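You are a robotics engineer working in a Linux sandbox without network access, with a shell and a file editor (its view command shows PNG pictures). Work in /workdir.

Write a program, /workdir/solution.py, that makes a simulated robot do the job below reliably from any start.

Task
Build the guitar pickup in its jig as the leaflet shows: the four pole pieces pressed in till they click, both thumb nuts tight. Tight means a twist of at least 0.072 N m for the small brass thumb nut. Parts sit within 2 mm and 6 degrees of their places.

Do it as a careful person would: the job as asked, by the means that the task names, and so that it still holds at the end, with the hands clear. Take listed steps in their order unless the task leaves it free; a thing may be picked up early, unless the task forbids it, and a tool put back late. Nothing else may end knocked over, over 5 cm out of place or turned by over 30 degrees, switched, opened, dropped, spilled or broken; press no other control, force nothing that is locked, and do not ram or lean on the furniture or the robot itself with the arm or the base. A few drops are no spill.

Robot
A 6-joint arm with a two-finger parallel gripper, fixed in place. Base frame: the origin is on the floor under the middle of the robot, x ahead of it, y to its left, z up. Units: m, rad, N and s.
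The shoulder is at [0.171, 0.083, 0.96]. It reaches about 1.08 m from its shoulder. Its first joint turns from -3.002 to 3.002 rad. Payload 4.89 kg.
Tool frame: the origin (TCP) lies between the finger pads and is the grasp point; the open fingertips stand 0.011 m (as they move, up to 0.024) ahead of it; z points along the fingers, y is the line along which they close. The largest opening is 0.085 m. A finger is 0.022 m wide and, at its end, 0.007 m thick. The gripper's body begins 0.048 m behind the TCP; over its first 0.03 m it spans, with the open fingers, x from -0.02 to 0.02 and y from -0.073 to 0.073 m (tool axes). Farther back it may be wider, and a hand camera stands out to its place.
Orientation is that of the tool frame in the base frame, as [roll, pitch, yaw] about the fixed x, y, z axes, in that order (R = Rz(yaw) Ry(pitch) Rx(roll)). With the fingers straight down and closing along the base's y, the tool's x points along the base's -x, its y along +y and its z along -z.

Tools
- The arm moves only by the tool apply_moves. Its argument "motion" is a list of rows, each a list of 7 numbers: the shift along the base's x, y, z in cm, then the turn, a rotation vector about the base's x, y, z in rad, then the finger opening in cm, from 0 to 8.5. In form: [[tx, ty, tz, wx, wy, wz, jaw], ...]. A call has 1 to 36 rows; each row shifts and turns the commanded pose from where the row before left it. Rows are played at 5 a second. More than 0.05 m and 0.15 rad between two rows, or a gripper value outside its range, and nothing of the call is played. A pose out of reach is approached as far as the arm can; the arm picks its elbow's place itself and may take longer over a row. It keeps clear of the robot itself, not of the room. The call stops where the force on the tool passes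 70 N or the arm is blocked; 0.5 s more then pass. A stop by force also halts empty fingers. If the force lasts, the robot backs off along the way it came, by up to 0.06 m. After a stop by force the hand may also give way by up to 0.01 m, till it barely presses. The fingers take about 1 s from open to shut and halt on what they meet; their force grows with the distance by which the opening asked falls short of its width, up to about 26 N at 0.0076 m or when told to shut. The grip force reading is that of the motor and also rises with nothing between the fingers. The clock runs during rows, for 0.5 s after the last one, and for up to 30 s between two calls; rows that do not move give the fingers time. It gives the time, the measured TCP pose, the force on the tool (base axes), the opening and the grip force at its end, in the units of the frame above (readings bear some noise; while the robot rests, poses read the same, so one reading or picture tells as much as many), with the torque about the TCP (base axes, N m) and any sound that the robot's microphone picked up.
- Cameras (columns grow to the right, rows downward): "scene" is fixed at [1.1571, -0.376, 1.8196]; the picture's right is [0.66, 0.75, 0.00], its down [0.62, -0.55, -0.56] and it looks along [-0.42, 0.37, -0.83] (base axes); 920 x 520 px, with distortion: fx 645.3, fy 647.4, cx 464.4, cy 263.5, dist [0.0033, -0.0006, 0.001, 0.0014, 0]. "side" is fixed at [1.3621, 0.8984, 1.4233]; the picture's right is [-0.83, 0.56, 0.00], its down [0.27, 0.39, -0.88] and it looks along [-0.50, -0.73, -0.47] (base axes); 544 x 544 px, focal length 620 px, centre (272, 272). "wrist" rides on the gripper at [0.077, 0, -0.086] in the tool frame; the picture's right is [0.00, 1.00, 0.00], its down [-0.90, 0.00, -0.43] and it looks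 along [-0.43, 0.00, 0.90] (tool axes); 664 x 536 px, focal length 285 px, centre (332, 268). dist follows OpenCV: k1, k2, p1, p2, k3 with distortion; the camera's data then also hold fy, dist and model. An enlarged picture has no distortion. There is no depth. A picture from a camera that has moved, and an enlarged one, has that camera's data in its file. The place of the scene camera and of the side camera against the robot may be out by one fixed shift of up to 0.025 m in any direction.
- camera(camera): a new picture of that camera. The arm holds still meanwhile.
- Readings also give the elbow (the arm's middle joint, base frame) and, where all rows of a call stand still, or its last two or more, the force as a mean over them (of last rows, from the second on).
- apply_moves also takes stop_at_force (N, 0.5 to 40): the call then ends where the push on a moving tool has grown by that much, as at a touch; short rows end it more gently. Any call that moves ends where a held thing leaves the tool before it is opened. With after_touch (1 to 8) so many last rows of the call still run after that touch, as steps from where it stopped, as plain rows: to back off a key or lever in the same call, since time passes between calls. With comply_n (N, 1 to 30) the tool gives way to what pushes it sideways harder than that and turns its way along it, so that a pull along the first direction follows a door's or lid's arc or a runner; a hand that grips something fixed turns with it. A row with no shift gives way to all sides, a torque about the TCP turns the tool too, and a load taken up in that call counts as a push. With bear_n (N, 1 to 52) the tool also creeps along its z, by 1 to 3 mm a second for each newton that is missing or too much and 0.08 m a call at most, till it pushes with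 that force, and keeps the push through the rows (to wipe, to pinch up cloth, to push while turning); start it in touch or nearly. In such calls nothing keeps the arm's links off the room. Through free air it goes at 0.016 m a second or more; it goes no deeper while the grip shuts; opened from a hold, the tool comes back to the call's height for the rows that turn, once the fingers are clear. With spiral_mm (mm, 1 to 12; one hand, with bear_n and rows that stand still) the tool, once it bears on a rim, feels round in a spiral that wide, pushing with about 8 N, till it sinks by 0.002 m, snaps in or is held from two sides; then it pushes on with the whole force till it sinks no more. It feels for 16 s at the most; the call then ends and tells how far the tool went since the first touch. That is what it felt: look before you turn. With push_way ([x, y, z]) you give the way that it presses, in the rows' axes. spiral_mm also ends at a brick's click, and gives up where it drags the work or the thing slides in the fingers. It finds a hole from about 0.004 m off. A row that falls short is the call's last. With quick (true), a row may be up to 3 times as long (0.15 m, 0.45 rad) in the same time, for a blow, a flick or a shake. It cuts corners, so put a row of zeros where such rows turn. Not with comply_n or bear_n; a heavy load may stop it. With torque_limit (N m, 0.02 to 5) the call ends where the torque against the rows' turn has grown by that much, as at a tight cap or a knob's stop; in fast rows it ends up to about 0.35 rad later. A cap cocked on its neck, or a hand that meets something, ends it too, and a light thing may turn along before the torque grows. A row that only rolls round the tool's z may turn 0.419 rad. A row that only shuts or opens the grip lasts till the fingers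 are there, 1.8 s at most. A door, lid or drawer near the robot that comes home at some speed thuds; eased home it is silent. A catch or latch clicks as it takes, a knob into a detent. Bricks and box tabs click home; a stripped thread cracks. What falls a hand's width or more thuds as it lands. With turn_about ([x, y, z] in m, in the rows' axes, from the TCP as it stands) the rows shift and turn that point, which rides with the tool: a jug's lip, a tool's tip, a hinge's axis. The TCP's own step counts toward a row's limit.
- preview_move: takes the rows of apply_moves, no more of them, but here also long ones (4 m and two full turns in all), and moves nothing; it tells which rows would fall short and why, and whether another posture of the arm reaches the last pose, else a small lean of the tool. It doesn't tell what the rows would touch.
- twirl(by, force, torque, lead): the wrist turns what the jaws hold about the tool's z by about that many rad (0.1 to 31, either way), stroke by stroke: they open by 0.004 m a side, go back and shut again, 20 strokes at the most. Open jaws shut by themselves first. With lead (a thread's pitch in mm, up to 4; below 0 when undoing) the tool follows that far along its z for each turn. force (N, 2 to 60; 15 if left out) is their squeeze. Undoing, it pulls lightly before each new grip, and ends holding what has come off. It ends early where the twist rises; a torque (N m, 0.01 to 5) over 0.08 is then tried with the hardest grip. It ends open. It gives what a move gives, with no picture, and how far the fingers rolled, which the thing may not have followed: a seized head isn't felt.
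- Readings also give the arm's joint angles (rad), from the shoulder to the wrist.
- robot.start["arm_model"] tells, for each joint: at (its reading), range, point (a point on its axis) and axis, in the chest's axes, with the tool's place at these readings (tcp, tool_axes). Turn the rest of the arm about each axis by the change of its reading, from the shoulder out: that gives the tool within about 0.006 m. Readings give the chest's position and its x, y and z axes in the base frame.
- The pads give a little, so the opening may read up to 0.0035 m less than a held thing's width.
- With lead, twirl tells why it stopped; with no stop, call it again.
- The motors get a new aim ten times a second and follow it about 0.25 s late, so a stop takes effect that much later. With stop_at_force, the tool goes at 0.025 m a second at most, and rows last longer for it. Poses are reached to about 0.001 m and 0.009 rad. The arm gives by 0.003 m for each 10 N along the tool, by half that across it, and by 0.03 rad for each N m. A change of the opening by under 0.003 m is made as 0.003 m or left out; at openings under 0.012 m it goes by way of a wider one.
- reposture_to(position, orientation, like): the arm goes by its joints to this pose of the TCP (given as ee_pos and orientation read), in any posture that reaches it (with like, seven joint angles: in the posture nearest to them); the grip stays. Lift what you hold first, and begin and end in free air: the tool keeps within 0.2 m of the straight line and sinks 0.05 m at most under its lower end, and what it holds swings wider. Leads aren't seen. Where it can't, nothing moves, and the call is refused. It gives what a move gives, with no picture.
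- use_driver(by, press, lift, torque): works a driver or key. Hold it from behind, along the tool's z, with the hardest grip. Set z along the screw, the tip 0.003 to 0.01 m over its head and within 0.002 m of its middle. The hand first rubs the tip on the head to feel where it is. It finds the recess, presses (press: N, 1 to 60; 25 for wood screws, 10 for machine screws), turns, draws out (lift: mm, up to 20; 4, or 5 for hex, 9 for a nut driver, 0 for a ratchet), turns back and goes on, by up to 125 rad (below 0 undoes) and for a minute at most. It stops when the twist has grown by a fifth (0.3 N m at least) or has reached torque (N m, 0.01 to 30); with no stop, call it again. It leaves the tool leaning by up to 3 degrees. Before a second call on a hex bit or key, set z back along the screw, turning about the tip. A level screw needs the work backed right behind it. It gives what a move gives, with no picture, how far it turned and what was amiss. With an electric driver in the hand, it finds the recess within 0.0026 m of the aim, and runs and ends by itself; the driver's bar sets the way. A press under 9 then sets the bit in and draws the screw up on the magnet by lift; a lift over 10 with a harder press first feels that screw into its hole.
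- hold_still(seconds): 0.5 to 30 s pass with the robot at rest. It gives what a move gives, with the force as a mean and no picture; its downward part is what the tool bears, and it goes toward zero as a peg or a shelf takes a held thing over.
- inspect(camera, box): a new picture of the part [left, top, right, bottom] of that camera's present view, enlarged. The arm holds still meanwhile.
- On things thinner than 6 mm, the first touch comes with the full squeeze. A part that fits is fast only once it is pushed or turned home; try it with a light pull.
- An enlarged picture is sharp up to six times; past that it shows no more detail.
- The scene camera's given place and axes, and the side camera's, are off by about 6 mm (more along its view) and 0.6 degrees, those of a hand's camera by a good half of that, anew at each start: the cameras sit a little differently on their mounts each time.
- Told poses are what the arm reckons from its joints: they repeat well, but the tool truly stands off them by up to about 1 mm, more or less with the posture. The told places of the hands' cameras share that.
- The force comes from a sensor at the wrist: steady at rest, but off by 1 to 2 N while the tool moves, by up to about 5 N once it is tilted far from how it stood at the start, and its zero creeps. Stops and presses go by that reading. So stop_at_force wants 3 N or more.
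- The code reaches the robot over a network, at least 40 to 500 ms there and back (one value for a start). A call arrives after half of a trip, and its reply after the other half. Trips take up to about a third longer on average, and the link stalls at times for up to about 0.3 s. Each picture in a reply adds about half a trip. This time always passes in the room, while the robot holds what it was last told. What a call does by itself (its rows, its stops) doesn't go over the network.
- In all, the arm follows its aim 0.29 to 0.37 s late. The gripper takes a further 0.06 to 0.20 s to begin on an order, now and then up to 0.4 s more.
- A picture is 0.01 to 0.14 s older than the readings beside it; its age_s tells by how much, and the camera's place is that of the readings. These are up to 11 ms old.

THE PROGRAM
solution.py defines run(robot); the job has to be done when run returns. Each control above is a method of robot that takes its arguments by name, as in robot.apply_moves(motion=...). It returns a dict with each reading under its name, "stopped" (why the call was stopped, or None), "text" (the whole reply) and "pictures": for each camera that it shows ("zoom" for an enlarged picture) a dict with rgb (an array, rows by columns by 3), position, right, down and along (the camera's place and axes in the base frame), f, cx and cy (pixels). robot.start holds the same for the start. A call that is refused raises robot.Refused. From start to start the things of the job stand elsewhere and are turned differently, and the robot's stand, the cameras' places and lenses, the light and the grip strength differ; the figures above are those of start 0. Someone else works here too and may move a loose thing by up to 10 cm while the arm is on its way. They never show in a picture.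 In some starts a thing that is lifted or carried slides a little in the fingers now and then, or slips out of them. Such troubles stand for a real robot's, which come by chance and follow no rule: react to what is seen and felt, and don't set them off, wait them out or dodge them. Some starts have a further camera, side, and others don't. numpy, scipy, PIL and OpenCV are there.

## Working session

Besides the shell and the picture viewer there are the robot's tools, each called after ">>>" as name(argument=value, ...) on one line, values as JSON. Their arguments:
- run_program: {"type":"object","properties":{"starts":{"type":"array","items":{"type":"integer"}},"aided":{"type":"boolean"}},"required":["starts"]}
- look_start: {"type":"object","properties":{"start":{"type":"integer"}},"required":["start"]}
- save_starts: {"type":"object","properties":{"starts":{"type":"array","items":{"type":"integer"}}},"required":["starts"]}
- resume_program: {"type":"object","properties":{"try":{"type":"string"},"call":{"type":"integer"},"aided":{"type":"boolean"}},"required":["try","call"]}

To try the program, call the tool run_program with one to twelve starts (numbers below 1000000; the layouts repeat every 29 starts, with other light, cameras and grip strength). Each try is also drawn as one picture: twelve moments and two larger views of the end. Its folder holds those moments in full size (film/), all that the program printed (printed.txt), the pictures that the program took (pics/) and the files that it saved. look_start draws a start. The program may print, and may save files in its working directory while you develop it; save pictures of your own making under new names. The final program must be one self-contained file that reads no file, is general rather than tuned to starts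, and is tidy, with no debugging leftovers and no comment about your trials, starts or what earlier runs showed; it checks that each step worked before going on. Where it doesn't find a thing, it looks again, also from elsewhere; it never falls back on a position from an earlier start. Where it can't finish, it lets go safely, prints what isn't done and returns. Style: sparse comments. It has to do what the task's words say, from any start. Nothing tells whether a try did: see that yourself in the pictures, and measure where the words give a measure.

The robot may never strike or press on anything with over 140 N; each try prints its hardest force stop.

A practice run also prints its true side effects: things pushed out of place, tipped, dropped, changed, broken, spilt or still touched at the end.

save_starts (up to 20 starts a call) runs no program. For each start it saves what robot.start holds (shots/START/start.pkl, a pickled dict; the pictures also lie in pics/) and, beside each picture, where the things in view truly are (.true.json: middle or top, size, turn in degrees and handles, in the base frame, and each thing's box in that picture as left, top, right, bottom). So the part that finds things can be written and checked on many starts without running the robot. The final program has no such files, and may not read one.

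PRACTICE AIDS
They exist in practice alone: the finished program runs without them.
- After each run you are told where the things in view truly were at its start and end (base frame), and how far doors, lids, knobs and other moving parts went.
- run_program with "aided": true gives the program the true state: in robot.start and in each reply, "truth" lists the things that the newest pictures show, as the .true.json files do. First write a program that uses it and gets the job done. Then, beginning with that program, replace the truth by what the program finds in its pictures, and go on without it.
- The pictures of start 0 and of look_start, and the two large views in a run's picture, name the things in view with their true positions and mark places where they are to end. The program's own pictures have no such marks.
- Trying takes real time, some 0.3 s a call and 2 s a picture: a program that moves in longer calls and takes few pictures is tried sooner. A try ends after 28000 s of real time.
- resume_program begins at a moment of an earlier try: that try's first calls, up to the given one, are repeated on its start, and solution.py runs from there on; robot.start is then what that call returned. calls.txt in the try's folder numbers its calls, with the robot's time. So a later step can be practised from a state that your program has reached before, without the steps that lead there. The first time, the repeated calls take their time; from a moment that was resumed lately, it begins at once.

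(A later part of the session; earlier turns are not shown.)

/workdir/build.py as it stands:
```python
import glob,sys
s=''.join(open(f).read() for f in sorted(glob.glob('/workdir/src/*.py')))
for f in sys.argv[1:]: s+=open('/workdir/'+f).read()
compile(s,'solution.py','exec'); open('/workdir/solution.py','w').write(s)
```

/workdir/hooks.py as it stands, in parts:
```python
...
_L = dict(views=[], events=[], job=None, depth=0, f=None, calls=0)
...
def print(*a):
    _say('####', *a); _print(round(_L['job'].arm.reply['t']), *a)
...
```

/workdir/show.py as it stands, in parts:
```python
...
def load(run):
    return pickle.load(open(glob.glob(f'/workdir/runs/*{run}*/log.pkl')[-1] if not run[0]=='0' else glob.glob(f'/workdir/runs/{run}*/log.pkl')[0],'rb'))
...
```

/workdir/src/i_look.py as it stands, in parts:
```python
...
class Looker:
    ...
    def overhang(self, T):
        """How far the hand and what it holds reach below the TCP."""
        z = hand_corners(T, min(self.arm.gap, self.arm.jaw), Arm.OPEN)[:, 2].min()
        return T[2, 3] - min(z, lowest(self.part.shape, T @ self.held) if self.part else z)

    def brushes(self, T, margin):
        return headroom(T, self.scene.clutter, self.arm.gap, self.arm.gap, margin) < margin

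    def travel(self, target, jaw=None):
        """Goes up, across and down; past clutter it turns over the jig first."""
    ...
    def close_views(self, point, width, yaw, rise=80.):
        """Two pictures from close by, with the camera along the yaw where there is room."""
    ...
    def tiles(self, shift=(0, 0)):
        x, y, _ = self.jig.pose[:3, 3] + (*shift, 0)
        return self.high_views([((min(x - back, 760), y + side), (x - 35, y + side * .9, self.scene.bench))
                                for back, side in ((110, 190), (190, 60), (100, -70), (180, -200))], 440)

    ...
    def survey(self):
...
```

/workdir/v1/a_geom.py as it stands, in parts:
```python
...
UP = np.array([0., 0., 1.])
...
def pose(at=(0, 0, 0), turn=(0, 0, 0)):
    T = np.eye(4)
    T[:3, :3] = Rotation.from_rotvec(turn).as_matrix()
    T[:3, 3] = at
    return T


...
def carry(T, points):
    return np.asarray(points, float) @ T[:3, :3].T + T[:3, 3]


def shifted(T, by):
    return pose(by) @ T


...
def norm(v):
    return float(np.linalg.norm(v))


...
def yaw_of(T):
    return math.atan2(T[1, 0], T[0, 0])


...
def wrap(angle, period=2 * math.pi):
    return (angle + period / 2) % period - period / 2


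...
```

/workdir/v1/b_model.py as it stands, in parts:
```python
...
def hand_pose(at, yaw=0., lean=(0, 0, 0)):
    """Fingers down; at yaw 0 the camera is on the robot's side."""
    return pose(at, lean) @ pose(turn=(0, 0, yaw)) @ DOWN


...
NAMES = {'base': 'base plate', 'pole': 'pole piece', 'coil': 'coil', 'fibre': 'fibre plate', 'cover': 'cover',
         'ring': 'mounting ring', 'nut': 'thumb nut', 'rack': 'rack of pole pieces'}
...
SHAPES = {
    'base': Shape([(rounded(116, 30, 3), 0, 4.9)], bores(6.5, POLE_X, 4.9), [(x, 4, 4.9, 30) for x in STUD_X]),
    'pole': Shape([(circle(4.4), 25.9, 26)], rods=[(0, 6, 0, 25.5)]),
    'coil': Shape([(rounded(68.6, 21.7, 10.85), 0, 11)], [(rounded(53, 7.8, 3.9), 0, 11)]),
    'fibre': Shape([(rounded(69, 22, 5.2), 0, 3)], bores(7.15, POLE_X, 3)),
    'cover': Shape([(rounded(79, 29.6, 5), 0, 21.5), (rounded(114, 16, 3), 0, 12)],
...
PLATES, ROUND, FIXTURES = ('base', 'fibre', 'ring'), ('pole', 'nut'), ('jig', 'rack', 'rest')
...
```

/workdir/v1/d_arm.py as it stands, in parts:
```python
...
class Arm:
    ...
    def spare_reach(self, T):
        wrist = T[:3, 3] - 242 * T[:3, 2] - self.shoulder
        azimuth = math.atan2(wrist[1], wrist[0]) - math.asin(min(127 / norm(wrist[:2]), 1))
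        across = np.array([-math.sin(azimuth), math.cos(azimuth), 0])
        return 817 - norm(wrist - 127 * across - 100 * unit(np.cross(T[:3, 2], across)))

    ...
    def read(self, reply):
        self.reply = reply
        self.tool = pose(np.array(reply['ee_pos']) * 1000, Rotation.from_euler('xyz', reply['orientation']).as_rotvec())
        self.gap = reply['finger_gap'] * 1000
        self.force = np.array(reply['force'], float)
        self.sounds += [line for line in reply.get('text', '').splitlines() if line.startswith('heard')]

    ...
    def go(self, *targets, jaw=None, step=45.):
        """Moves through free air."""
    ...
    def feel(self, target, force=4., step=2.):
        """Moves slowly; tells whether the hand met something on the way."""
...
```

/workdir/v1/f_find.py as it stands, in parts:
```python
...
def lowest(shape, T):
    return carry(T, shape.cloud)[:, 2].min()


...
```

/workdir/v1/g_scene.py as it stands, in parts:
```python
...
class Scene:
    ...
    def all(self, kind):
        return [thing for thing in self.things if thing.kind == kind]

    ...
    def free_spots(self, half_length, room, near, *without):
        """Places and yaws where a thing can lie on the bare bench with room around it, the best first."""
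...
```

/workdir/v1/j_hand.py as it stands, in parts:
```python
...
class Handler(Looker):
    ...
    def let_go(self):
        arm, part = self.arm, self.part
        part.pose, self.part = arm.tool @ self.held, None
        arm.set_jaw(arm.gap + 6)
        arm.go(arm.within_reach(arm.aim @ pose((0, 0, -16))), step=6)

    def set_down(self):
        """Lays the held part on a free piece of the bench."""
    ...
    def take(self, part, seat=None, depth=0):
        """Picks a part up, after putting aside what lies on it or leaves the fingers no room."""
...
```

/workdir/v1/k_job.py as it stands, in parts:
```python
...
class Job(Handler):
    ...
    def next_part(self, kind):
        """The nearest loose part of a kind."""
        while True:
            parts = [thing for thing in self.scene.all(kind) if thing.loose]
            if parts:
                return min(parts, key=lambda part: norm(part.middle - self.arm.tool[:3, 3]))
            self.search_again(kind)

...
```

```bash
cd /workdir && cat src/i_look.py src/j_hand.py
```

```text
# ---------------------------------------------------------------- getting about and looking

class Looker:
    SURVEY = 1195.

    def __init__(self, robot):
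        self.arm, self.scene = Arm(robot), Scene()
        self.part = self.held = self.jig = None
        self.stack, self.searches = [], 0

    def overhang(self, T):
        """How far the hand and what it holds reach below the TCP."""
        z = hand_corners(T, min(self.arm.gap, self.arm.jaw), Arm.OPEN)[:, 2].min()
        return T[2, 3] - min(z, lowest(self.part.shape, T @ self.held) if self.part else z)

    def brushes(self, T, margin):
        return headroom(T, self.scene.clutter, self.arm.gap, self.arm.gap, margin) < margin

    def travel(self, target, jaw=None):
        """Goes up, across and down; past clutter it turns over the jig first."""
        arm, scene, start = self.arm, self.scene, self.arm.aim
        points = scene.points(self.part)
        near = cKDTree(np.linspace(start[:2, 3], target[:2, 3], 12)).query(points[:, :2])[0] < 110
        level = max(scene.bench + 46, points[near, 2].max(initial=0) + 10)

        def raised(T, at=None):
            at = T[:3, 3] if at is None else at
            return arm.within_reach(shifted(T, np.r_[at[:2], max(at[2], level + self.overhang(T))] - T[:3, 3]))

        first, last = raised(start), raised(target)
        way = [last]
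        if self.jig and any(self.brushes(between(first, last, share), 15) for share in np.linspace(.1, .9, 9)):
            hub = np.r_[self.jig.pose[:2, 3] - (55, 20), 0]
            way = [raised(T, hub + UP * T[2, 3]) for T in (first, last)] + way
        if norm(first[:3, 3] - start[:3, 3]) > 1:
            arm.go(first, step=20)
        for stop in way:
            arm.go(stop, jaw=jaw, step=30 if self.part else 45)
        if norm(last[:3, 3] - target[:3, 3]) > 1:
            arm.go(target, step=15)

    def close_views(self, point, width, yaw, rise=80.):
        """Two pictures from close by, with the camera along the yaw where there is room."""
        options = []
        for turn, back in itertools.product(wrap(yaw, math.pi / 6) + np.arange(-4, 5) * math.pi / 6, (0, 30, 60)):
            poses = [self.arm.within_reach(hand_pose(point + rise * UP, turn) @ pose((back, side, 0))) for side in (26, -26)]
            cost = (abs(wrap(turn - yaw, math.pi)) + .1 * abs(turn - .3) + back / 100 + 9 * (abs(turn) > 2.3)
                    + sum(3 * norm(yaw_and_lean(T)[1]) + 2 * self.brushes(T, 35) + 9 * self.brushes(T, 20) for T in poses))
            options.append((cost, poses))
        poses = sorted(min(options, key=lambda option: option[0])[1], key=lambda T: norm(T[:3, 3] - self.arm.aim[:3, 3]))
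        self.travel(poses[0], Arm.OPEN)
        if self.arm.gap < Arm.OPEN - 1:
            self.arm.set_jaw(Arm.OPEN)
        first = self.arm.look(point, width)
        self.arm.go(poses[1])
        return [first, self.arm.look(point, width)]

    def high_views(self, stations, width):
        """Pictures from high above; a station is where the hand stands and what it looks at."""
        views = []
        for (x, y), point in stations:
            target = self.arm.within_reach(hand_pose((x, y, self.SURVEY)))
            if self.arm.aim[2, 3] < self.SURVEY - 50:
                self.travel(self.arm.within_reach(shifted(self.arm.aim, UP * (self.SURVEY - self.arm.aim[2, 3]))))
            self.arm.go(target, jaw=Arm.OPEN)
            views.append(self.arm.look(point, width))
        return views

    def tiles(self, shift=(0, 0)):
        x, y, _ = self.jig.pose[:3, 3] + (*shift, 0)
        return self.high_views([((min(x - back, 760), y + side), (x - 35, y + side * .9, self.scene.bench))
                                for back, side in ((110, 190), (190, 60), (100, -70), (180, -200))], 440)

    def plan_of(self, views):
        middle = self.jig.pose[:2, 3]
        return Plan(views, self.scene.bench, middle + (-250, -370), middle + (190, 330))

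    def gauge(self, views):
        """Sets the camera's mount and the bench's height from the marks that the views share; returns these."""
        pairs = landmarks(views)
        self.arm.mount = calibrate(pairs)
        for view in views:
            view.remount(self.arm.mount)
        marks, misses = triangulate(pairs, self.arm.mount)
        marks = marks[abs(misses) < .4]
        self.scene.bench = commonest_height(marks, 1.5)
        return marks

    def find_jig(self):
        scene, views = self.scene, []
        self.arm.go(hand_pose((*self.arm.tool[:2, 3], self.SURVEY)))
        for ahead, width in ((0, 640), (-70, 520), (50, 520)):
            views += self.high_views([((x + ahead, y), (790 + ahead, y, self.SURVEY - 335)) for x, y in
                                      zip(itertools.cycle((690, 730)), np.linspace(-240, 400, 6) + ahead)], width)
            self.gauge(views)
            scene.search(Plan(views[-6:], scene.bench, (580, -330), (1060, 370)), ['jig'])
            if scene.things:
                self.jig = scene.things.pop()
                return views
        raise Trouble('the jig was not found')

    def survey(self):
        arm, scene = self.arm, self.scene
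        views = self.find_jig()
        tiles, close = self.tiles(), []
        middle = self.jig.pose[:3, 3] - (55, 0, 0)
        arm.go(hand_pose((min(middle[0], 740), middle[1], self.SURVEY - 35)))
        for yaw, height in ((0, 150), (-1.5, 130), (1.5, 130)):
            arm.go(arm.within_reach(hand_pose(middle + (20, 0, height), yaw)))
            close.append(arm.look(middle - 10 * np.array([math.cos(yaw), math.sin(yaw), 0]), 330))
        marks = self.gauge(views + tiles + close)
        scene.plan = self.plan_of(tiles)
        scene.search(scene.plan, Scene.COUNTS)
        for kind in ('jig', 'rack'):
            while not scene.all(kind):
                self.search_again(kind)
        self.jig, rack = scene.all('jig')[0], scene.all('rack')[0]
        scene.things += [Thing('pole', rack.pose @ pose((x, 0, POLE_IN_RACK))) for x in RACK_X]
        scene.note_clutter(marks)
        self.touch_bench()

    def touch_bench(self):
        """Pictures can't tell how far along the fingers the camera sits; two like touches of the bench do."""
        arm, scene = self.arm, self.scene
        touches = []
        for spot in scene.free_spots(0, 22, self.jig.pose[:3, 3] - (55, 0, 0)):
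            if len(touches) < 5 and all(norm(spot[:2, 3] - touch[:2]) > 15 for touch in touches):
                tips = hand_pose(spot[:3, 3] + tip_reach(0) * UP, .8)
                self.travel(arm.within_reach(shifted(tips, 55 * UP)), 0)
                arm.set_jaw(0)
                met = arm.feel(shifted(tips, -25 * UP), step=4)
                touches.append(arm.tool[:3, 3] - tips[2, 3] * UP)
                alike = [touch[2] for touch in touches if abs(touch[2] - touches[-1][2]) < 1.2]
                if met and len(alike) > 1:
                    scene.raise_by(np.mean(alike))
                    arm.mount = shifted(arm.mount, -np.mean(alike) * UP)
                    return
        raise Trouble('the bench was not felt')

    def search_again(self, kind, near=None):
        """Looks once more, each time from other places, and takes stock of all loose things anew."""
        scene = self.scene
        self.searches += 1
        if self.searches > 24:
            raise GiveUp(f'the {NAMES[kind]} was not found')
        shift = ((0, 0), (-40, 60), (50, -60), (-50, -110), (40, 110))[self.searches % 5]
        scene.plan = self.plan_of(self.tiles(shift))
        for thing in [thing for thing in scene.things if thing.loose and thing.kind != 'pole']:
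            if views_of(thing.shape, thing.pose, scene.plan.views) and not identify(
                    thing.kind, thing.pose, scene.plan.views, scene.bench, scene.solids(thing)):
                scene.things.remove(thing)
        scene.search(scene.plan, Scene.COUNTS)

    def locate(self, part):
        """Measures a loose part from close by, and forgets it if it isn't there."""
        scene = self.scene
        yaw = math.pi / 2 if part.kind == 'pole' else .3 if part.kind == 'nut' else yaw_of(part.pose)
        views = self.close_views(part.middle, 2.2 * part.shape.radius + 45, yaw, 62 if part.kind == 'pole' else 80)
        if part.kind == 'pole':
            match = fit(part.shape, part.pose, views, FINE, UPRIGHT, scene.solids(part))
            match = match if match.score > .3 else None
        else:
            match = identify(part.kind, part.pose, views, scene.bench, scene.solids(part))
        if match is None:
            scene.things.remove(part)
            raise Trouble(f'the {NAMES[part.kind]} is no longer where it was')
        part.pose = match.pose


# ---------------------------------------------------------------- taking and putting down

class Handler(Looker):
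    def pick(self, part, grip):
        arm, scene = self.arm, self.scene
        back = pose((0, 0, -grip.bite - 7))
        self.travel(arm.within_reach(grip.tool @ pose((0, 0, -38))), grip.wide)
        if abs(arm.gap - grip.wide) > 1:
            arm.set_jaw(grip.wide)
        arm.go(grip.tool @ back, step=10)
        view = arm.look(part.middle, 2.2 * part.shape.radius + 30)
        match = fit(part.shape, part.pose, [view], FINE, UPRIGHT if part.kind in ROUND else STEADY, scene.solids(part))
        if match.score < .25 or norm(match.pose[:3, 3] - part.pose[:3, 3]) > 2.5:
            raise Trouble(f'the {NAMES[part.kind]} has moved')
        target, part.pose = match.pose @ inv(part.pose) @ grip.tool, match.pose
        if part.kind in ROUND:
            target = shifted(grip.tool, target[:3, 3] - grip.tool[:3, 3])
        if arm.feel(target @ pose((0, 0, 1.5 * grip.on_bench))):
            short = (inv(arm.tool) @ target)[2, 3]
            if short > grip.bite - 1.2:
                pads = itertools.product((-8, 0, 8), (-grip.wide / 2 - 3, grip.wide / 2 + 3), [tip_reach(grip.wide)])
                scene.bumps = np.vstack([scene.bumps, carry(arm.tool, list(pads))])
                raise Trouble(f'a finger met something beside the {NAMES[part.kind]}')
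            arm.go(arm.aim @ pose((0, 0, -.5)))
        arm.set_jaw(0)
        if abs(arm.gap - grip.shut) > 4:
            arm.set_jaw(grip.wide)
            raise Trouble(f'the fingers missed the {NAMES[part.kind]}')
        self.part, self.held = part, in_fingers(part, arm.tool)
        scene.bumps = scene.bumps[np.linalg.norm(scene.bumps - part.middle, axis=1) > part.shape.radius + 15]
        arm.go(arm.within_reach(shifted(arm.aim, 12 * UP)), step=4)
        arm.go(arm.within_reach(shifted(arm.aim, 25 * UP)), step=10)
        self.check_held()

    def holds_part(self):
        return self.part is not None and self.arm.gap > HOLDS[self.part.kind][0].width - 4

    def check_held(self):
        """Measures how the part sits in the fingers."""
        arm, part = self.arm, self.part
        if not self.holds_part():
            raise Trouble(f'the {NAMES[part.kind]} slipped out')
        view = arm.look(carry(arm.tool @ self.held, part.shape.middle), 2.4 * part.shape.radius + 25)
        leeway = np.array((3, .3, .1, .002, .002, .002) if part.kind in ROUND else (3, .5, 1.5, .05, .2, .05))
        match = fit(part.shape, view.tool @ self.held, [view], FINE + (.4, .4), leeway, axes=view.tool[:3, :3])
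        if match.score < .55 and part.kind not in ROUND:
            starts = [view.tool @ turned(shifted(self.held, (x, 0, 0)), (0, pitch, 0))
                      for x, pitch in itertools.product((0, 4, -4, 8, -8), (0, .15, -.15, .3, -.3))]
            match = best([match] + [fit(part.shape, T, [view], COARSE + FINE, leeway * 2, axes=view.tool[:3, :3]) for T in starts])
        self.held, part.pose = inv(view.tool) @ match.pose, match.pose
        return match.score

    def let_go(self):
        arm, part = self.arm, self.part
        part.pose, self.part = arm.tool @ self.held, None
        arm.set_jaw(arm.gap + 6)
        arm.go(arm.within_reach(arm.aim @ pose((0, 0, -16))), step=6)

    def set_down(self):
        """Lays the held part on a free piece of the bench."""
        arm, scene, part = self.arm, self.scene, self.part
        width = HOLDS[part.kind][0].width
        spots = scene.free_spots(max(part.shape.hi[0] - width / 2, 0), width / 2 + 16, part.middle, part)
        for spot in spots:
            tool = placings(self.held, spot)[0]
            sunk = max(scene.bench + .5 - hand_corners(tool, arm.gap, arm.gap + 6)[:, 2].min(), 0)
            above = shifted(tool, UP * (sunk + 20))
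            if (abs(yaw_and_lean(tool)[0]) > 2.3 or arm.spare_reach(above) < 8 or self.brushes(tool, 30)
                    or norm(spot[:2, 3] - part.middle[:2]) < 20):
                continue
            self.travel(above)
            arm.feel(shifted(tool, -2 * UP), step=3)
            part.pose = arm.tool @ self.held
            if part.pose[2, 3] < scene.bench + sunk + 2.5:
                self.let_go()
                part.pose = pose((*part.pose[:2, 3], scene.bench), (0, 0, yaw_of(part.pose)))
                return
            scene.bumps = np.vstack([scene.bumps, part.cloud[::10]])
            return self.set_down()
        raise GiveUp(f'there is no room to put the {NAMES[part.kind]} down')

    def take(self, part, seat=None, depth=0):
        """Picks a part up, after putting aside what lies on it or leaves the fingers no room."""
        scene = self.scene
        self.locate(part)
        others = [thing for thing in scene.things if thing.loose and thing is not part and thing.kind != 'pole'
                  and norm(thing.middle - part.middle) < thing.shape.radius + part.shape.radius + 15]
        in_way = [thing for thing in others if part.lies_under(thing) and not thing.lies_under(part)]
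        grip = None if in_way else best_grip(self.arm, scene, part, seat)
        if not in_way and (grip is None or grip.cost > 7):
            freed = [(best_grip(self.arm, scene, part, seat, [thing]), thing) for thing in others if not thing.lies_under(part)]
            in_way = [thing for other, thing in freed if other and (grip is None or other.cost < grip.cost - 2)]
        if in_way and depth < 3:
            self.take(in_way[0], None, depth + 1)
            self.set_down()
            return self.take(part, seat, depth + 1)
        if grip is None:
            scene.bumps = scene.bumps[:0]
            raise Trouble(f'there is no room to grip the {NAMES[part.kind]}')
        self.pick(part, grip)
```

```bash
cd /workdir && cat src/k_job.py x_topple.py lib.py show.py tr.sh; ls runs
```

```text
# ---------------------------------------------------------------- the job

STEPS = ([('base', 0)] + [('pole', x) for x in POLE_X] + [(kind, 0) for kind in ('coil', 'fibre', 'cover', 'ring')]
         + [('nut', x) for x in STUD_X])
NUDGES = ((0, 0), (0, 0), (.6, 0), (-.6, 0), (0, .6), (0, -.6), (1.2, 0), (-1.2, 0), (0, 1.2), (0, -1.2))
TIGHT, PITCH = .12, .7


class Job(Handler):
    def seat_of(self, kind, x):
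        foot = self.stack[0].pose if self.stack else self.jig.pose @ pose((0, 0, JIG_FLOOR))
        return foot @ pose((x, 0, SEATS[kind].height))

    def stack_views(self, x=0., width=170):
        point = carry(self.jig.pose, (x, 0, 20))
        return self.close_views(point, width, yaw_of(self.jig.pose), 46)

    def next_part(self, kind):
        """The nearest loose part of a kind."""
        while True:
            parts = [thing for thing in self.scene.all(kind) if thing.loose]
            if parts:
                return min(parts, key=lambda part: norm(part.middle - self.arm.tool[:3, 3]))
            self.search_again(kind)

    def clear_seat(self, part, seat):
        """Puts aside the loose things that lie where the part or the fingers have to go."""
        for thing in [thing for thing in self.scene.things if thing.loose and thing is not part and thing.kind != 'pole']:
            if (abs(carry(inv(seat), thing.cloud)[:, :2]) < part.shape.hi[:2] + (3, 8)).all(1).any():
                self.take(thing)
                self.set_down()

    def lower_onto(self, seat):
        """Lowers the held part into its place, feeling about where it stands on the rim."""
        arm, part = self.arm, self.part
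        guide = SEATS[part.kind]
        self.travel(shifted(placings(self.held, seat)[0], UP * (guide.rim + 8)))
        for nudge in NUDGES:
            self.check_held()
            if part.kind in ROUND:
                hand = hand_pose((0, 0, 0), math.pi / 2)
                goal = shifted(hand, seat[:3, 3] - carry(hand, self.held[:3, 3]))
            else:
                goal = can_place(arm, part.kind, self.held, seat, self.scene.obstacles(seat[:3, 3], part))
            if goal is None:
                raise Trouble(f'the {NAMES[part.kind]} sits badly in the fingers')
            goal = shifted(goal, seat[:3, :2] @ nudge)
            hover = shifted(goal, UP * (guide.rim + 2.5))
            arm.settle(hover, carry(self.held, [(x, 0, 0) for x in (part.shape.lo[0], part.shape.hi[0])]), .3)
            arm.feel(shifted(arm.aim, -UP * (guide.rim + 4)), 4 if part.kind in ROUND else 5)
            if arm.tool[2, 3] - goal[2, 3] < guide.slack:
                return
            arm.go(shifted(arm.aim, UP * (hover[2, 3] + 3 - arm.aim[2, 3])), step=6)
        raise Trouble(f'the {NAMES[part.kind]} did not go in')

    def confirm(self, part, seat, x=0.):
        """Looks whether a part sits in its place, and where the base plate now lies."""
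        scene = self.scene
        views = self.stack_views(x, 100 if part.kind == 'nut' else 170)
        start = shifted(part.pose, seat[:3, 3] - part.pose[:3, 3])
        match = best(fit(part.shape, T, views, COARSE + FINE, FREE / 4, scene.solids(part)) for T in (seat, part.pose, start))
        part.pose = match.pose
        miss = difference(match.pose, seat)
        tilt = 0 if part.kind in ROUND else tilt_of(match.pose)
        if match.score < .3 or norm(miss[:2]) > 2 or abs(miss[2]) > 1.5 or tilt > .06:
            raise Trouble(f'the {NAMES[part.kind]} is not in its place')
        part.pose, part.loose = shifted(seat, (*miss[:2], 0)), False
        self.stack.append(part)
        self.follow_base(views)

    def follow_base(self, views):
        """The base plate has some play in the jig; it is measured by itself or by what hides it."""
        base = self.stack[0]
        top = ([part for part in self.stack if part.kind in ('cover', 'ring')] or [base])[-1]
        if self.stack[-1].kind != 'nut':
            match = fit(top.shape, top.pose, views, FINE, LEVEL / 4, self.scene.solids(top))
            top.pose = match.pose
            base.pose = pose((*top.pose[:2, 3], base.pose[2, 3]), (0, 0, yaw_of(top.pose)))

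    def fit_pole(self, part, seat):
        arm = self.arm
        arm.sounds = []
        self.lower_onto(seat)
        for force in (15, 20):
            if not arm.heard('snap'):
                arm.feel(shifted(arm.aim, -12 * UP), force, 1.5)
        self.let_go()
        top = hand_pose(carry(seat, (0, 0, part.shape.hi[2] + tip_reach(0))), math.pi / 2)
        if not arm.heard('snap'):
            self.travel(shifted(top, 8 * UP), 0)
            arm.set_jaw(0)
            arm.feel(shifted(top, -25 * UP), 40, 1.5)
            arm.go(shifted(top, 12 * UP), step=6)
            if not arm.heard('snap'):
                raise Trouble('the pole piece did not click')
        part.pose, part.loose = seat, False
        self.stack.append(part)
        self.follow_base(self.stack_views())

    def stud_seat(self, x):
        seat = self.seat_of('nut', x)
        match = fit(SHAPES['stud'], seat, self.stack_views(x, 70), FINE[1:], UPRIGHT / 3)
        return match.pose if match.score > .3 and norm(match.pose[:3, 3] - seat[:3, 3]) < 1.5 else seat

    def screw_down(self, part, seat):
        """Turns a nut until it is tight, centring the hand on the stud now and then."""
        arm = self.arm
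        foot = HOLDS['nut'][0].foot + tip_reach(part.shape.hi[0] * 2)
        height = (arm.tool @ self.held)[2, 3] - seat[2, 3]
        part.pose, self.part = seat, None
        arm.set_jaw(arm.gap + 10)
        for _ in range(8):
            arm.settle(hand_pose(carry(seat, (0, 0, foot + np.clip(height - 1.5, 0, 3))), 1.2), [(0, 0, 20)], .4)
            if arm.twirl(12, TIGHT, PITCH):
                break
            height -= 12 * PITCH / 2 / math.pi
        else:
            raise Trouble('the thumb nut did not come tight')
        arm.go(shifted(arm.aim, 20 * UP), step=6)

    def install(self, kind, x):
        scene = self.scene
        part = self.next_part(kind)
        self.clear_seat(part, self.seat_of(kind, x))
        if kind == 'base':
            self.jig.pose = fit(self.jig.shape, self.jig.pose, self.stack_views(0, 200), FINE, LEVEL / 4, scene.solids(self.jig)).pose
        seat = self.stud_seat(x) if kind == 'nut' else self.seat_of(kind, x)
        for _ in range(3):
            self.take(part, seat)
            if kind in ROUND or can_place(self.arm, kind, self.held, seat, scene.obstacles(seat[:3, 3], part)) is not None:
                break
            self.set_down()
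        else:
            raise Trouble(f'no grip serves to fit the {NAMES[kind]}')
        if kind == 'pole':
            return self.fit_pole(part, seat)
        self.lower_onto(seat)
        if kind == 'nut':
            self.screw_down(part, seat)
        else:
            self.let_go()
        self.confirm(part, seat, x)

    def recover(self):
        """Gets the hand empty and clear."""
        arm = self.arm
        if self.holds_part():
            arm.go(arm.within_reach(shifted(arm.aim, 20 * UP)), step=6)
            self.set_down()
        elif self.part:
            self.scene.things.remove(self.part)
            self.part = None
        arm.go(arm.within_reach(arm.aim @ pose((0, 0, -20))), step=6)

    def persist(self, kind, x):
        for attempt in range(8):
            try:
                if attempt:
                    self.recover()
                return self.install(kind, x)
            except Trouble as trouble:
                print('Trying again:', trouble)
        raise GiveUp(f'the {NAMES[kind]} could not be fitted')

    def withdraw(self):
        try:
            self.recover()
        except (Trouble, GiveUp):
            self.part = None
            self.arm.set_jaw(self.arm.gap + 8)
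        if self.jig:
            self.travel(hand_pose((*self.jig.pose[:2, 3] - (130, 60), self.scene.bench + 200)), Arm.OPEN)


def run(robot):
    job = Job(robot)
    try:
        job.survey()
        for kind, x in STEPS:
            job.persist(kind, x)
        print('The pickup is built.')
    except (Trouble, GiveUp, robot.Refused) as reason:
        print(f'Stopped: {reason}. Not fitted:', ', '.join(NAMES[kind] for kind, _ in STEPS[len(job.stack):]))
    try:
        job.withdraw()
    except (Trouble, robot.Refused) as reason:
        print('The arm could not withdraw:', reason)

def _run(robot):
    job = Job(robot); arm, scene = job.arm, job.scene
    job.survey(); spots = []
    for kind, turn in (('pole', (0, .5, 0)), ('nut', (0, .85, 0)), ('cover', (1.1, 0, 0)), ('coil', (1.2, 0, 0)), ('base', (1.3, 0, 0)), ('pole', (0, .5, 0))):
        part = job.next_part(kind) if not spots or kind != 'pole' else [t for t in scene.all('pole') if t.pose[2, 3] > scene.bench + 3][0]
        job.take(part)
        spot = scene.free_spots(part.shape.hi[0], 28, job.jig.pose[:3, 3] + (-50, -200, 0), part)[0]
        T = hand_pose(spot[:3, 3], wrap(yaw_of(spot), math.pi)) @ pose(turn=turn)
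        if T[2, 0] < -.1: T = hand_pose(spot[:3, 3], wrap(yaw_of(spot), math.pi)) @ pose(turn=-np.array(turn))
        T = shifted(T, UP * (job.overhang(T) + 1) + np.r_[spot[:2, 3] - carry(T, job.held[:3, 3])[:2], 0])
        if kind in ROUND: T = shifted(T, UP * (scene.bench + 2 - lowest(part.shape, T @ job.held)))
        job.travel(shifted(T, 20 * UP)); arm.feel(T); job.let_go(); part.pose = spot; spots.append((kind, spot))
        arm.go(shifted(arm.aim, 40 * UP))
    job.tiles(); truth = []
    for kind, spot in spots:
        job.close_views(spot[:3, 3], 280, .3, 120)
        r = robot.inspect(camera='wrist', box=[0, 0, 664, 536]); c = min((t for t in r['truth'] if NAMES[kind].split()[-1] in t['name']), key=lambda t: norm(np.array(t['centre']) * 1000 - spot[:3, 3]))
        print(kind, len(_L['views']), c['centre'], c['yaw'], c['tilt'])
        job.close_views(np.array(c['centre']) * 1000, 2.2 * SHAPES[kind].radius + 45, .3)
import glob,pickle
SRC=''.join(open(f).read() for f in sorted(glob.glob('/workdir/src/*.py')))
exec(compile(SRC,'/workdir/tmp/all.py','exec')); open('/workdir/tmp/all.py','w').write(SRC)
np.set_printoptions(precision=2,suppress=True,linewidth=170)
def logview(l,mount):
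    C=np.eye(4); C[:3,:3]=Rotation.from_matrix(np.array([l['right'],l['down'],l['along']]).T).as_matrix(); C[:3,3]=l['position']*1000
    t=C@inv(MOUNT); r=pose(np.array(l['st']['ee_pos'])*1000,Rotation.from_euler('xyz',l['st']['orientation']).as_rotvec())
    d=difference(r,t)/2
    return View(l,turned(shifted(t,d[:3]),d[3:]*.6),l['st']['finger_gap']*1000,mount)
def draw(view,items,past=False,mask=False):
    im=np.ascontiguousarray(view.rgb[...,::-1]).copy()
    if mask:
        cv2.drawContours(im,cv2.findContours(1-view.free,cv2.RETR_LIST,cv2.CHAIN_APPROX_NONE)[0],-1,(255,255,0),1)
    for k,(s,T) in enumerate(items):
        p,t,n=visible_edges(s,T,view,[o for j,o in enumerate(items) if j!=k])
        if len(p):
            for u in view.project(carry(T,p)): cv2.circle(im,tuple(np.round(u*16).astype(int)),12,(0,255,0) if k%2==0 else (255,128,0),-1,cv2.LINE_AA,4)
    return im
def sheet(ims,n,path='tmp/a.png',s=1):
    ims=list(ims)
    while len(ims)%n: ims.append(np.zeros_like(ims[0]))
    im=np.vstack([np.hstack(ims[i:i+n]) for i in range(0,len(ims),n)])
    cv2.imwrite('/workdir/'+path,cv2.resize(im,None,fx=s,fy=s,interpolation=cv2.INTER_AREA) if s!=1 else im)
KINDS={'studded base plate':'base','copper coil':'coil','red fibre plate':'fibre','cream pickup cover':'cover','wooden mounting ring':'ring','steel pole piece':'pole','small brass thumb nut':'nut'}
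def pack(v): return dict(rgb=cv2.imencode('.png',v.rgb)[1],f=v.f,cx=v.centre[0]+.5,cy=v.centre[1]+.5,tool=v.tool,gap=v.gap)
def unpack(d,mount=MOUNT): return View({**d,'rgb':cv2.imdecode(d['rgb'],1)},d['tool'],d['gap'],mount)
class Spy:
    """wraps the robot: keeps newest truth"""
    def __init__(s,r): s.r=r; s.start=r.start; s.Refused=r.Refused; s.truth={}; s.last=[]
    def __getattr__(s,n):
        def f(**k):
            o=getattr(s.r,n)(**k)
            if o.get('truth'):
                s.last=[t for t in o['truth'] if t['name'] in KINDS]
                for t in s.last: s.truth[(t['name'],tuple(t['centre']))]=t
            return o
        return f
import sys; from lib import *
def load(run):
    return pickle.load(open(glob.glob(f'/workdir/runs/*{run}*/log.pkl')[-1] if not run[0]=='0' else glob.glob(f'/workdir/runs/{run}*/log.pkl')[0],'rb'))
def view(D,n):
    d=D['views'][n]; return unpack(d,d['mount'])
def picture(D,n,plain=False):
    v=view(D,n); ev=[e for e in D['events'] if n in e[2] and e[4] is not None]
    im=draw(v,[] if plain else [(SHAPES[e[1]],e[4]) for e in ev[-6:]][::-1])
    cv2.putText(im,f'{n} '+' '.join(f'{e[0]}:{e[1]}' for e in ev[-2:]),(8,24),0,.8,(255,255,255),2); return im
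if __name__=='__main__':
    D=load(sys.argv[1]); ns=sys.argv[2:]
    ims=[picture(D,int(n.rstrip('p')),n.endswith('p')) for n in ns]; k=len(ims)
    sheet(ims,min(k,4) if k not in (5,6) else 3,'tmp/a.png',1 if k<3 else .7 if k<7 else .6)
#!/bin/bash
# tr.sh RUN FROM TO : compact trace between sim times
awk -v a=${2:-0} -v b=${3:-99999} '$1>=a && $1<=b' runs/*$1*/trace.txt | sed -e 's/  */ /g' -e 's/; the commanded pose is now the measured one//' | cut -c1-${4:-170}
003_start6
004_start6
005_start0
006_start0
007_start1
008_start1
009_start29
009_start30
009_start31
009_start32
009_start33
009_start34
009_start35
009_start36
010_start38
010_start39
010_start40
010_start41
010_start42
010_start43
010_start44
010_start45
010_start46
010_start47
011_start29
012_start29
013_start29
014_start58
015_start87
016_start87
017_start87
018_start87
018_start88
018_start97
019_start30
```

```bash
cd /workdir && cat > x_topple.py <<'EOF'

def _run(robot):
    job = Job(robot); arm, scene = job.arm, job.scene
    job.survey(); spots = []
    for kind, turn in (('pole', (0, .5, 0)), ('nut', (0, .85, 0)), ('cover', (1.1, 0, 0)), ('coil', (1.2, 0, 0)), ('base', (1.3, 0, 0)), ('pole', (0, .5, 0))):
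      try:
        part = job.next_part(kind) if not spots or kind != 'pole' else [t for t in scene.all('pole') if t.pose[2, 3] > scene.bench + 3][0]
        job.take(part); found = None
        for spot in scene.free_spots(part.shape.hi[0], 28, job.jig.pose[:3, 3] + (-100, -200, 0), part):
            for sg in (1, -1):
                T = hand_pose(spot[:3, 3], wrap(yaw_of(spot), math.pi)) @ pose(turn=sg * np.array(turn))
                if T[2, 0] < -.1: continue
                T = shifted(T, UP * (job.overhang(T) + 1) + np.r_[spot[:2, 3] - carry(T, job.held[:3, 3])[:2], 0])
                if kind in ROUND: T = shifted(T, UP * (scene.bench + 2 - lowest(part.shape, T @ job.held)))
                wrist = T[:3, 3] - 242 * T[:3, 2]
                if arm.spare_reach(shifted(T, 60 * UP)) > 30 and wrist[1] < job.jig.pose[1, 3] + 100 and not job.brushes(T, 30): found = T
            if found is not None: break
        T = found
        job.travel(shifted(T, 20 * UP)); arm.feel(T); job.let_go(); part.pose = spot; spots.append((kind, spot))
        arm.go(shifted(arm.aim, 40 * UP))
      except Trouble as e:
        print(kind, e); job.part = None; spots.append((kind, pose(arm.tool[:3, 3] * (1, 1, 0) + 860 * UP)))
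    job.tiles(); truth = []
    for kind, spot in spots:
        job.close_views(spot[:3, 3], 280, .3, 120)
        r = robot.inspect(camera='wrist', box=[0, 0, 664, 536]); c = min((t for t in r['truth'] if NAMES[kind].split()[-1] in t['name']), key=lambda t: norm(np.array(t['centre']) * 1000 - spot[:3, 3]))
        print(kind, len(_L['views']), c['centre'], c['yaw'], c['tilt'])
        job.close_views(np.array(c['centre']) * 1000, 2.2 * SHAPES[kind].radius + 45, .3)
EOF
python build.py hooks.py x_topple.py; python - <<'EOF'
import pickle,glob,json
for s in range(29):
    f=glob.glob(f'/workdir/shots/{s}/pics/*scene*.true.json')
    if not f: print(s,'-'); continue
    t=json.load(open(f[0])); t=t if isinstance(t,list) else t.get('things',t)
    print(s,[ (x['name'][:8],[round(v*1000) for v in x.get('centre',x.get('middle',[0,0,0]))[:2]]) for x in t if 'jig' in x['name'] or 'rack' in x['name']], end='; ')
EOF
```

```text
0 []; 1 []; 2 []; 3 []; 4 []; 5 []; 6 []; 7 []; 8 []; 9 []; 10 []; 11 []; 12 []; 13 []; 14 []; 15 []; 16 []; 17 []; 18 []; 19 []; 20 []; 21 []; 22 []; 23 []; 24 []; 25 []; 26 []; 27 []; 28 []; 
```

>>> run_program(starts=[40], aided=true)

```text
start 40: the program ran to its end; ended at 244 s after 128 calls; force stops 0; side effects: pickup base is still touched; picture: runs/020_start40/film.png
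truly, at the start (base frame, m): studded base plate middle [0.751, 0.035, 0.887], turned -121.0 degrees; copper coil middle [0.616, 0.228, 0.865], turned 8.0 degrees; red fibre plate middle [0.774, -0.055, 0.873], turned 17.0 degrees; cream pickup cover middle [0.733, 0.166, 0.871], turned 25.0 degrees; wooden mounting ring middle [0.621, -0.166, 0.871], turned -94.0 degrees; steel pole piece middle [0.65, 0.069, 0.877], turned -90.0 degrees; steel pole piece middle [0.65, 0.033, 0.877], turned -90.0 degrees; steel pole piece middle [0.65, -0.003, 0.877], turned -90.0 degrees; steel pole piece middle [0.65, -0.039, 0.877], turned -90.0 degrees; small brass thumb nut middle [0.805, -0.166, 0.867], turned -37.0 degrees; small brass thumb nut middle [0.592, -0.06, 0.867], turned -155.0 degrees; outer bass tuning key middle [0.864, -0.284, 0.896], turned to 0.0 degrees (shut 0.0, open 360.0); cross-head screwdriver middle [0.95, -0.077, 0.872], turned 10.0 degrees; outer bass string post middle [0.891, -0.276, 0.923], turned to 0.0 degrees (shut 0.0, open 360.0)
truly, at the end (base frame, m): 
truly, parts that move: outer bass tuning key turns from 0 (shut) to 360 (open) degrees: 0 at the start, 0 to 0 on the way, 0 at the end; outer bass string post turns from 0 (shut) to 360 (open) degrees: 0 at the start, 0 to 0 on the way, 0 at the end; outer treble string post turns from 0 (shut) to 360 (open) degrees: -0 at the start, -0 to -0 on the way, -0 at the end; inner bass tuning key turns from 0 (shut) to 360 (open) degrees: 0 at the start, 0 to 0 on the way, 0 at the end; outer treble tuning key turns from 0 (shut) to 360 (open) degrees: -0 at the start, -0 to -0 on the way, -0 at the end; inner bass string post turns from 0 (shut) to 360 (open) degrees: 0 at the start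, 0 to 0 on the way, 0 at the end
243 Traceback (most recent call last):
  File "solution.py", line 1507, in run
    try: _run(robot)
         ~~~~^^^^^^^
  File "solution.py", line 1531, in _run
    job.travel(shifted(T, 20 * UP)); arm.feel(T); job.let_go(); part.pose = spot; spots.append((kind, spot))
               ~~~~~~~^^^^^^^^^^^^
  File "solution.py", line 38, in shifted
    return pose(by) @ T
           ~~~~~~~~~^~~
ValueError: matmul: Input operand 1 does not have enough dimensions (has 0, gufunc core with signature (n?,k),(k,m?)->(n?,m?) requires 1)

cpu 23 views 33 calls 96
```

```bash
cd /workdir && ./tr.sh 020 100 300 | tail -50
```

```text
 107.2 v17 feel 0 short -0.93 at [ 709.5 -244. 897.8] F [-0.3 -0.1 -1.1] ()
 107.2 v17 > let_go
 111.7 v17 > take nut(804.3 -166.0 860.1 y0.05 t0.00)
 116.2 v19 identify nut (804.9 -166.1 860.1 y0.09 t0.00) [0.81 0.82]
 116.2 v19 > pick nut(804.9 -166.1 860.1 y0.09 t0.00) Grip(c2.5 [ 804.87 -166.14 891.21] yaw0.09 lean0.00 shut14.7 wide21.7 bite6.8 bench0 direct0)
 120.8 v20 fit pick nut (804.6 -166.3 860.1 y0.09 t0.00) d [-0.31 -0.14 -0. -0. 0. 0. ] s [0.8]
 123.9 v20 feel 0 short -0.11 at [ 805.3 -166. 891.1] F [0.6 1.2 0.9] ()
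 128.8 v21 fit check_held nut (804.5 -166.1 897.2 y0.09 t0.00) d [ 0.09 -0.07 -0. 0. 0. 0. ] s [0.78]
 128.8 v21 check_held [ 0.8 -0.07 30.99] [0. 0. 0.] gap 14.4
 138.4 v21 feel 0 short 0.08 at [ 678. -264.8 884.3] F [-0.5 0.2 -0.9] ()
 138.4 v21 > let_go
 143.7 v21 > take cover(732.3 165.8 860.1 y0.44 t0.00)
 150.0 v23 identify cover (732.3 165.7 860.0 y0.44 t0.00) [0.83 0.88]
 150.0 v23 > pick cover(732.3 165.7 860.0 y0.44 t0.00) Grip(c4.1 [732.34 165.67 892.52] yaw0.44 lean0.00 shut29.6 wide36.6 bite12.5 bench0 direct0)
 158.0 v24 fit pick cover (732.3 165.6 859.9 y0.44 t0.00) d [-0.02 -0.04 -0.09 -0.11 0.3 0.04] s [0.81]
 161.6 v24 feel 0 short -0.43 at [732.6 165.9 892. ] F [-0.5 0.5 -0.4] ()
 166.6 v25 fit check_held cover (732.8 165.6 896.4 y0.44 t0.00) d [ 0.2 0.04 -0.55 0.54 -0.29 -0. ] s [0.68]
 166.6 v25 check_held [ 0.03 -0.05 32.64] [ 0. -0. -0.] gap 29.6
 178.6 v25 feel 0 short 0.13 at [ 700.3 -282.6 923.4] F [0.8 1.5 0.8] ()
 178.6 v25 > let_go
 183.5 v25 > take coil(616.0 227.9 860.1 y0.14 t0.00)
 190.8 v27 identify coil (615.4 227.9 860.1 y0.14 t0.00) [0.85 0.79]
 190.8 v27 > pick coil(615.4 227.9 860.1 y0.14 t0.00) Grip(c6.2 [595.63 225.05 887.06] yaw0.14 lean0.00 shut21.7 wide27.3 bite5.3 bench0 direct0)
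 195.1 v28 fit pick coil (615.5 227.8 860.1 y0.14 t0.00) d [ 0.04 -0.1 -0.01 -0.04 0.18 -0.17] s [0.82]
 198.2 v28 feel 0 short -0.48 at [596.6 225.1 886.6] F [-0.8 0.9 0.1] ()
 203.2 v29 fit check_held coil (615.8 227.9 896.3 y0.14 t0.02) d [ 0.35 -0.1 -0.76 -1.41 -0.3 -0.46] s [0.87]
 203.2 v29 check_held [-19.32 -0.14 27.35] [-0.01 -0. -0. ] gap 22.2
 215.0 v29 feel 0 short -1.38 at [ 590. -285. 926.] F [0.8 1.2 0.4] ()
 215.0 v29 > let_go
 220.1 v29 > take base(750.5 36.3 871.0 y1.04 t0.07)
 230.0 v31 identify base (750.4 36.2 871.2 y1.04 t0.06) [0.74 0.8 ]
 230.0 v31 > pick base(750.4 36.2 871.2 y1.04 t0.06) Grip(c3.1 [745.37 26.17 893.63] yaw1.04 lean0.06 shut30.0 wide37.0 bite4.9 bench0 direct0)
 235.0 v32 fit pick base (750.5 36.2 871.1 y1.04 t0.06) d [ 0.16 0.06 -0.06 -0.13 0.06 0.07] s [0.79]
 237.9 v32 feel 0 short -0.89 at [745.5 26.5 892.7] F [-1.1 0.8 0. ] ()
 242.9 v33 fit check_held base (750.8 36.6 907.6 y1.04 t0.07) d [ 0.07 -0.03 -0.59 0.71 -0.51 -0.33] s [0.79]
 242.9 v33 check_held [-9.85 -0.1 22.87] [-0. -0.01 -0. ] gap 30.0
 242.9 v33 #### Traceback (most recent call last):
```

View /workdir/runs/020_start40/film.png

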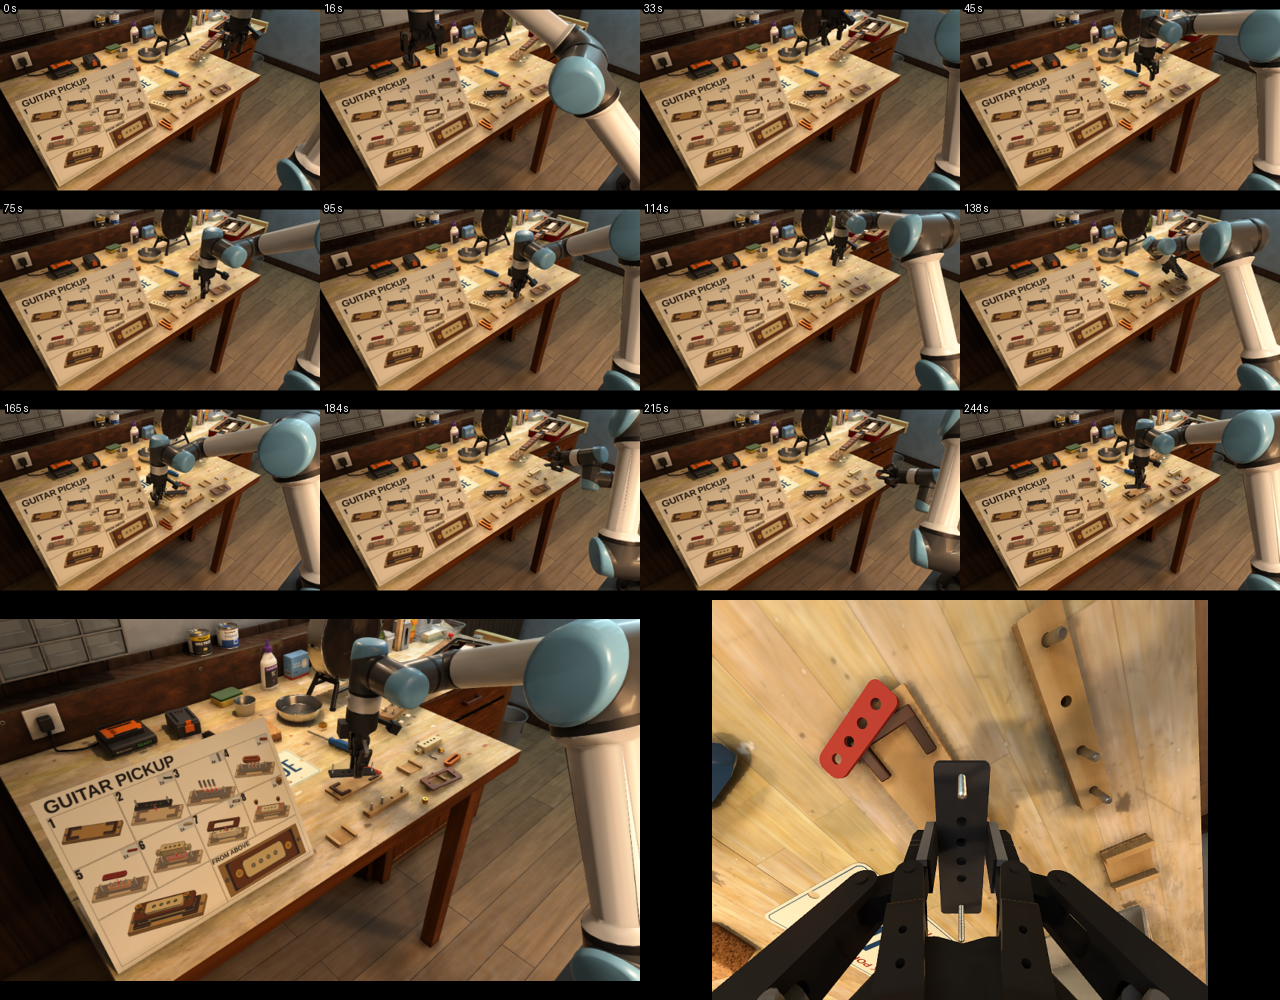

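```bash
cd /workdir && python - <<'EOF'
s=open('x_topple.py').read()
s=s.replace("for spot in scene.free_spots(part.shape.hi[0], 28, job.jig.pose[:3, 3] + (-100, -200, 0), part):","for spot in [q for o in ((-100, -200, 0), (0, -150, 0), (60, 0, 0), (0, 120, 0)) for q in scene.free_spots(part.shape.hi[0], 24, job.jig.pose[:3, 3] + o, part)]:")
s=s.replace("        T = found\n","        T = found\n        if T is None:\n            job.set_down(); continue\n")
s=s.replace("(('pole', (0, .5, 0)), ('nut', (0, .85, 0)), ('cover', (1.1, 0, 0)), ('coil', (1.2, 0, 0)), ('base', (1.3, 0, 0)), ('pole', (0, .5, 0)))","(('base', (1.3, 0, 0)), ('pole', (0, .5, 0)), ('nut', (0, .85, 0)), ('cover', (1.1, 0, 0)), ('coil', (1.2, 0, 0)), ('pole', (0, .5, 0)))")
open('x_topple.py','w').write(s)
EOF
python build.py hooks.py x_topple.py
```

```text
(no output)
```

>>> run_program(starts=[40], aided=true)

```text
start 40: the program ran to its end; ended at 186 s after 102 calls; force stops 0; side effects: pickup cover is still touched; picture: runs/021_start40/film.png
truly, at the start (base frame, m): studded base plate middle [0.751, 0.035, 0.887], turned -121.0 degrees; copper coil middle [0.616, 0.228, 0.865], turned 8.0 degrees; red fibre plate middle [0.774, -0.055, 0.873], turned 17.0 degrees; cream pickup cover middle [0.733, 0.166, 0.871], turned 25.0 degrees; wooden mounting ring middle [0.621, -0.166, 0.871], turned -94.0 degrees; steel pole piece middle [0.65, 0.069, 0.877], turned -90.0 degrees; steel pole piece middle [0.65, 0.033, 0.877], turned -90.0 degrees; steel pole piece middle [0.65, -0.003, 0.877], turned -90.0 degrees; steel pole piece middle [0.65, -0.039, 0.877], turned -90.0 degrees; small brass thumb nut middle [0.805, -0.166, 0.867], turned -37.0 degrees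; small brass thumb nut middle [0.592, -0.06, 0.867], turned -155.0 degrees; outer bass tuning key middle [0.864, -0.284, 0.896], turned to 0.0 degrees (shut 0.0, open 360.0); cross-head screwdriver middle [0.95, -0.077, 0.872], turned 10.0 degrees; outer bass string post middle [0.891, -0.276, 0.923], turned to 0.0 degrees (shut 0.0, open 360.0)
truly, at the end (base frame, m): studded base plate middle [0.676, -0.233, 0.868], turned -161.0 degrees; copper coil middle [0.616, 0.228, 0.865], turned 8.0 degrees; red fibre plate middle [0.774, -0.055, 0.873], turned 17.0 degrees; cream pickup cover middle [0.732, 0.166, 0.908], turned 25.0 degrees; wooden mounting ring middle [0.619, -0.165, 0.871], turned -93.0 degrees; steel pole piece middle [0.65, 0.069, 0.877], turned -90.0 degrees; steel pole piece middle [0.65, 0.033, 0.877], turned -90.0 degrees; steel pole piece middle [0.65, -0.003, 0.877], turned -90.0 degrees; steel pole piece middle [0.725, -0.39, 0.863], turned 91.0 degrees; small brass thumb nut middle [0.625, -0.328, 0.867], turned 109.0 degrees; small brass thumb nut middle [0.592, -0.06, 0.867], turned -155.0 degrees; tin face plate middle [0.93, 0.19, 0.86], turned -88.0 degrees; pickup leaflet middle [0.728, 0.472, 0.993], turned -90.0 degrees; cross-head screwdriver middle [0.95, -0.077, 0.872], turned 10.0 degrees; bench dog middle [1.045, 0.17, 0.849], turned -80.0 degrees; sanding block middle [1.12, 0.04, 0.875], turned -10.0 degrees
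truly, parts that move: outer bass tuning key turns from 0 (shut) to 360 (open) degrees: 0 at the start, 0 to 0 on the way, 0 at the end; outer bass string post turns from 0 (shut) to 360 (open) degrees: 0 at the start, 0 to 0 on the way, 0 at the end; outer treble string post turns from 0 (shut) to 360 (open) degrees: -0 at the start, -0 to -0 on the way, -0 at the end; inner bass tuning key turns from 0 (shut) to 360 (open) degrees: 0 at the start, 0 to 0 on the way, 0 at the end; outer treble tuning key turns from 0 (shut) to 360 (open) degrees: -0 at the start, -0 to -0 on the way, -0 at the end; inner bass string post turns from 0 (shut) to 360 (open) degrees: 0 at the start, 0 to 0 on the way, 0 at the end
164 nut the arm did not get through
185 Traceback (most recent call last):
  File "solution.py", line 1507, in run
    try: _run(robot)
         ~~~~^^^^^^^
  File "solution.py", line 1532, in _run
    job.set_down(); continue
    ~~~~~~~~~~~~^^
  File "solution.py", line 1453, in g
    try: r = f(self, *a, **k)
             ~^^^^^^^^^^^^^^^
  File "solution.py", line 1220, in set_down
    raise GiveUp(f'there is no room to put the {NAMES[part.kind]} down')
<run_path>.GiveUp: there is no room to put the cover down

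cpu 19 views 29 calls 74
```

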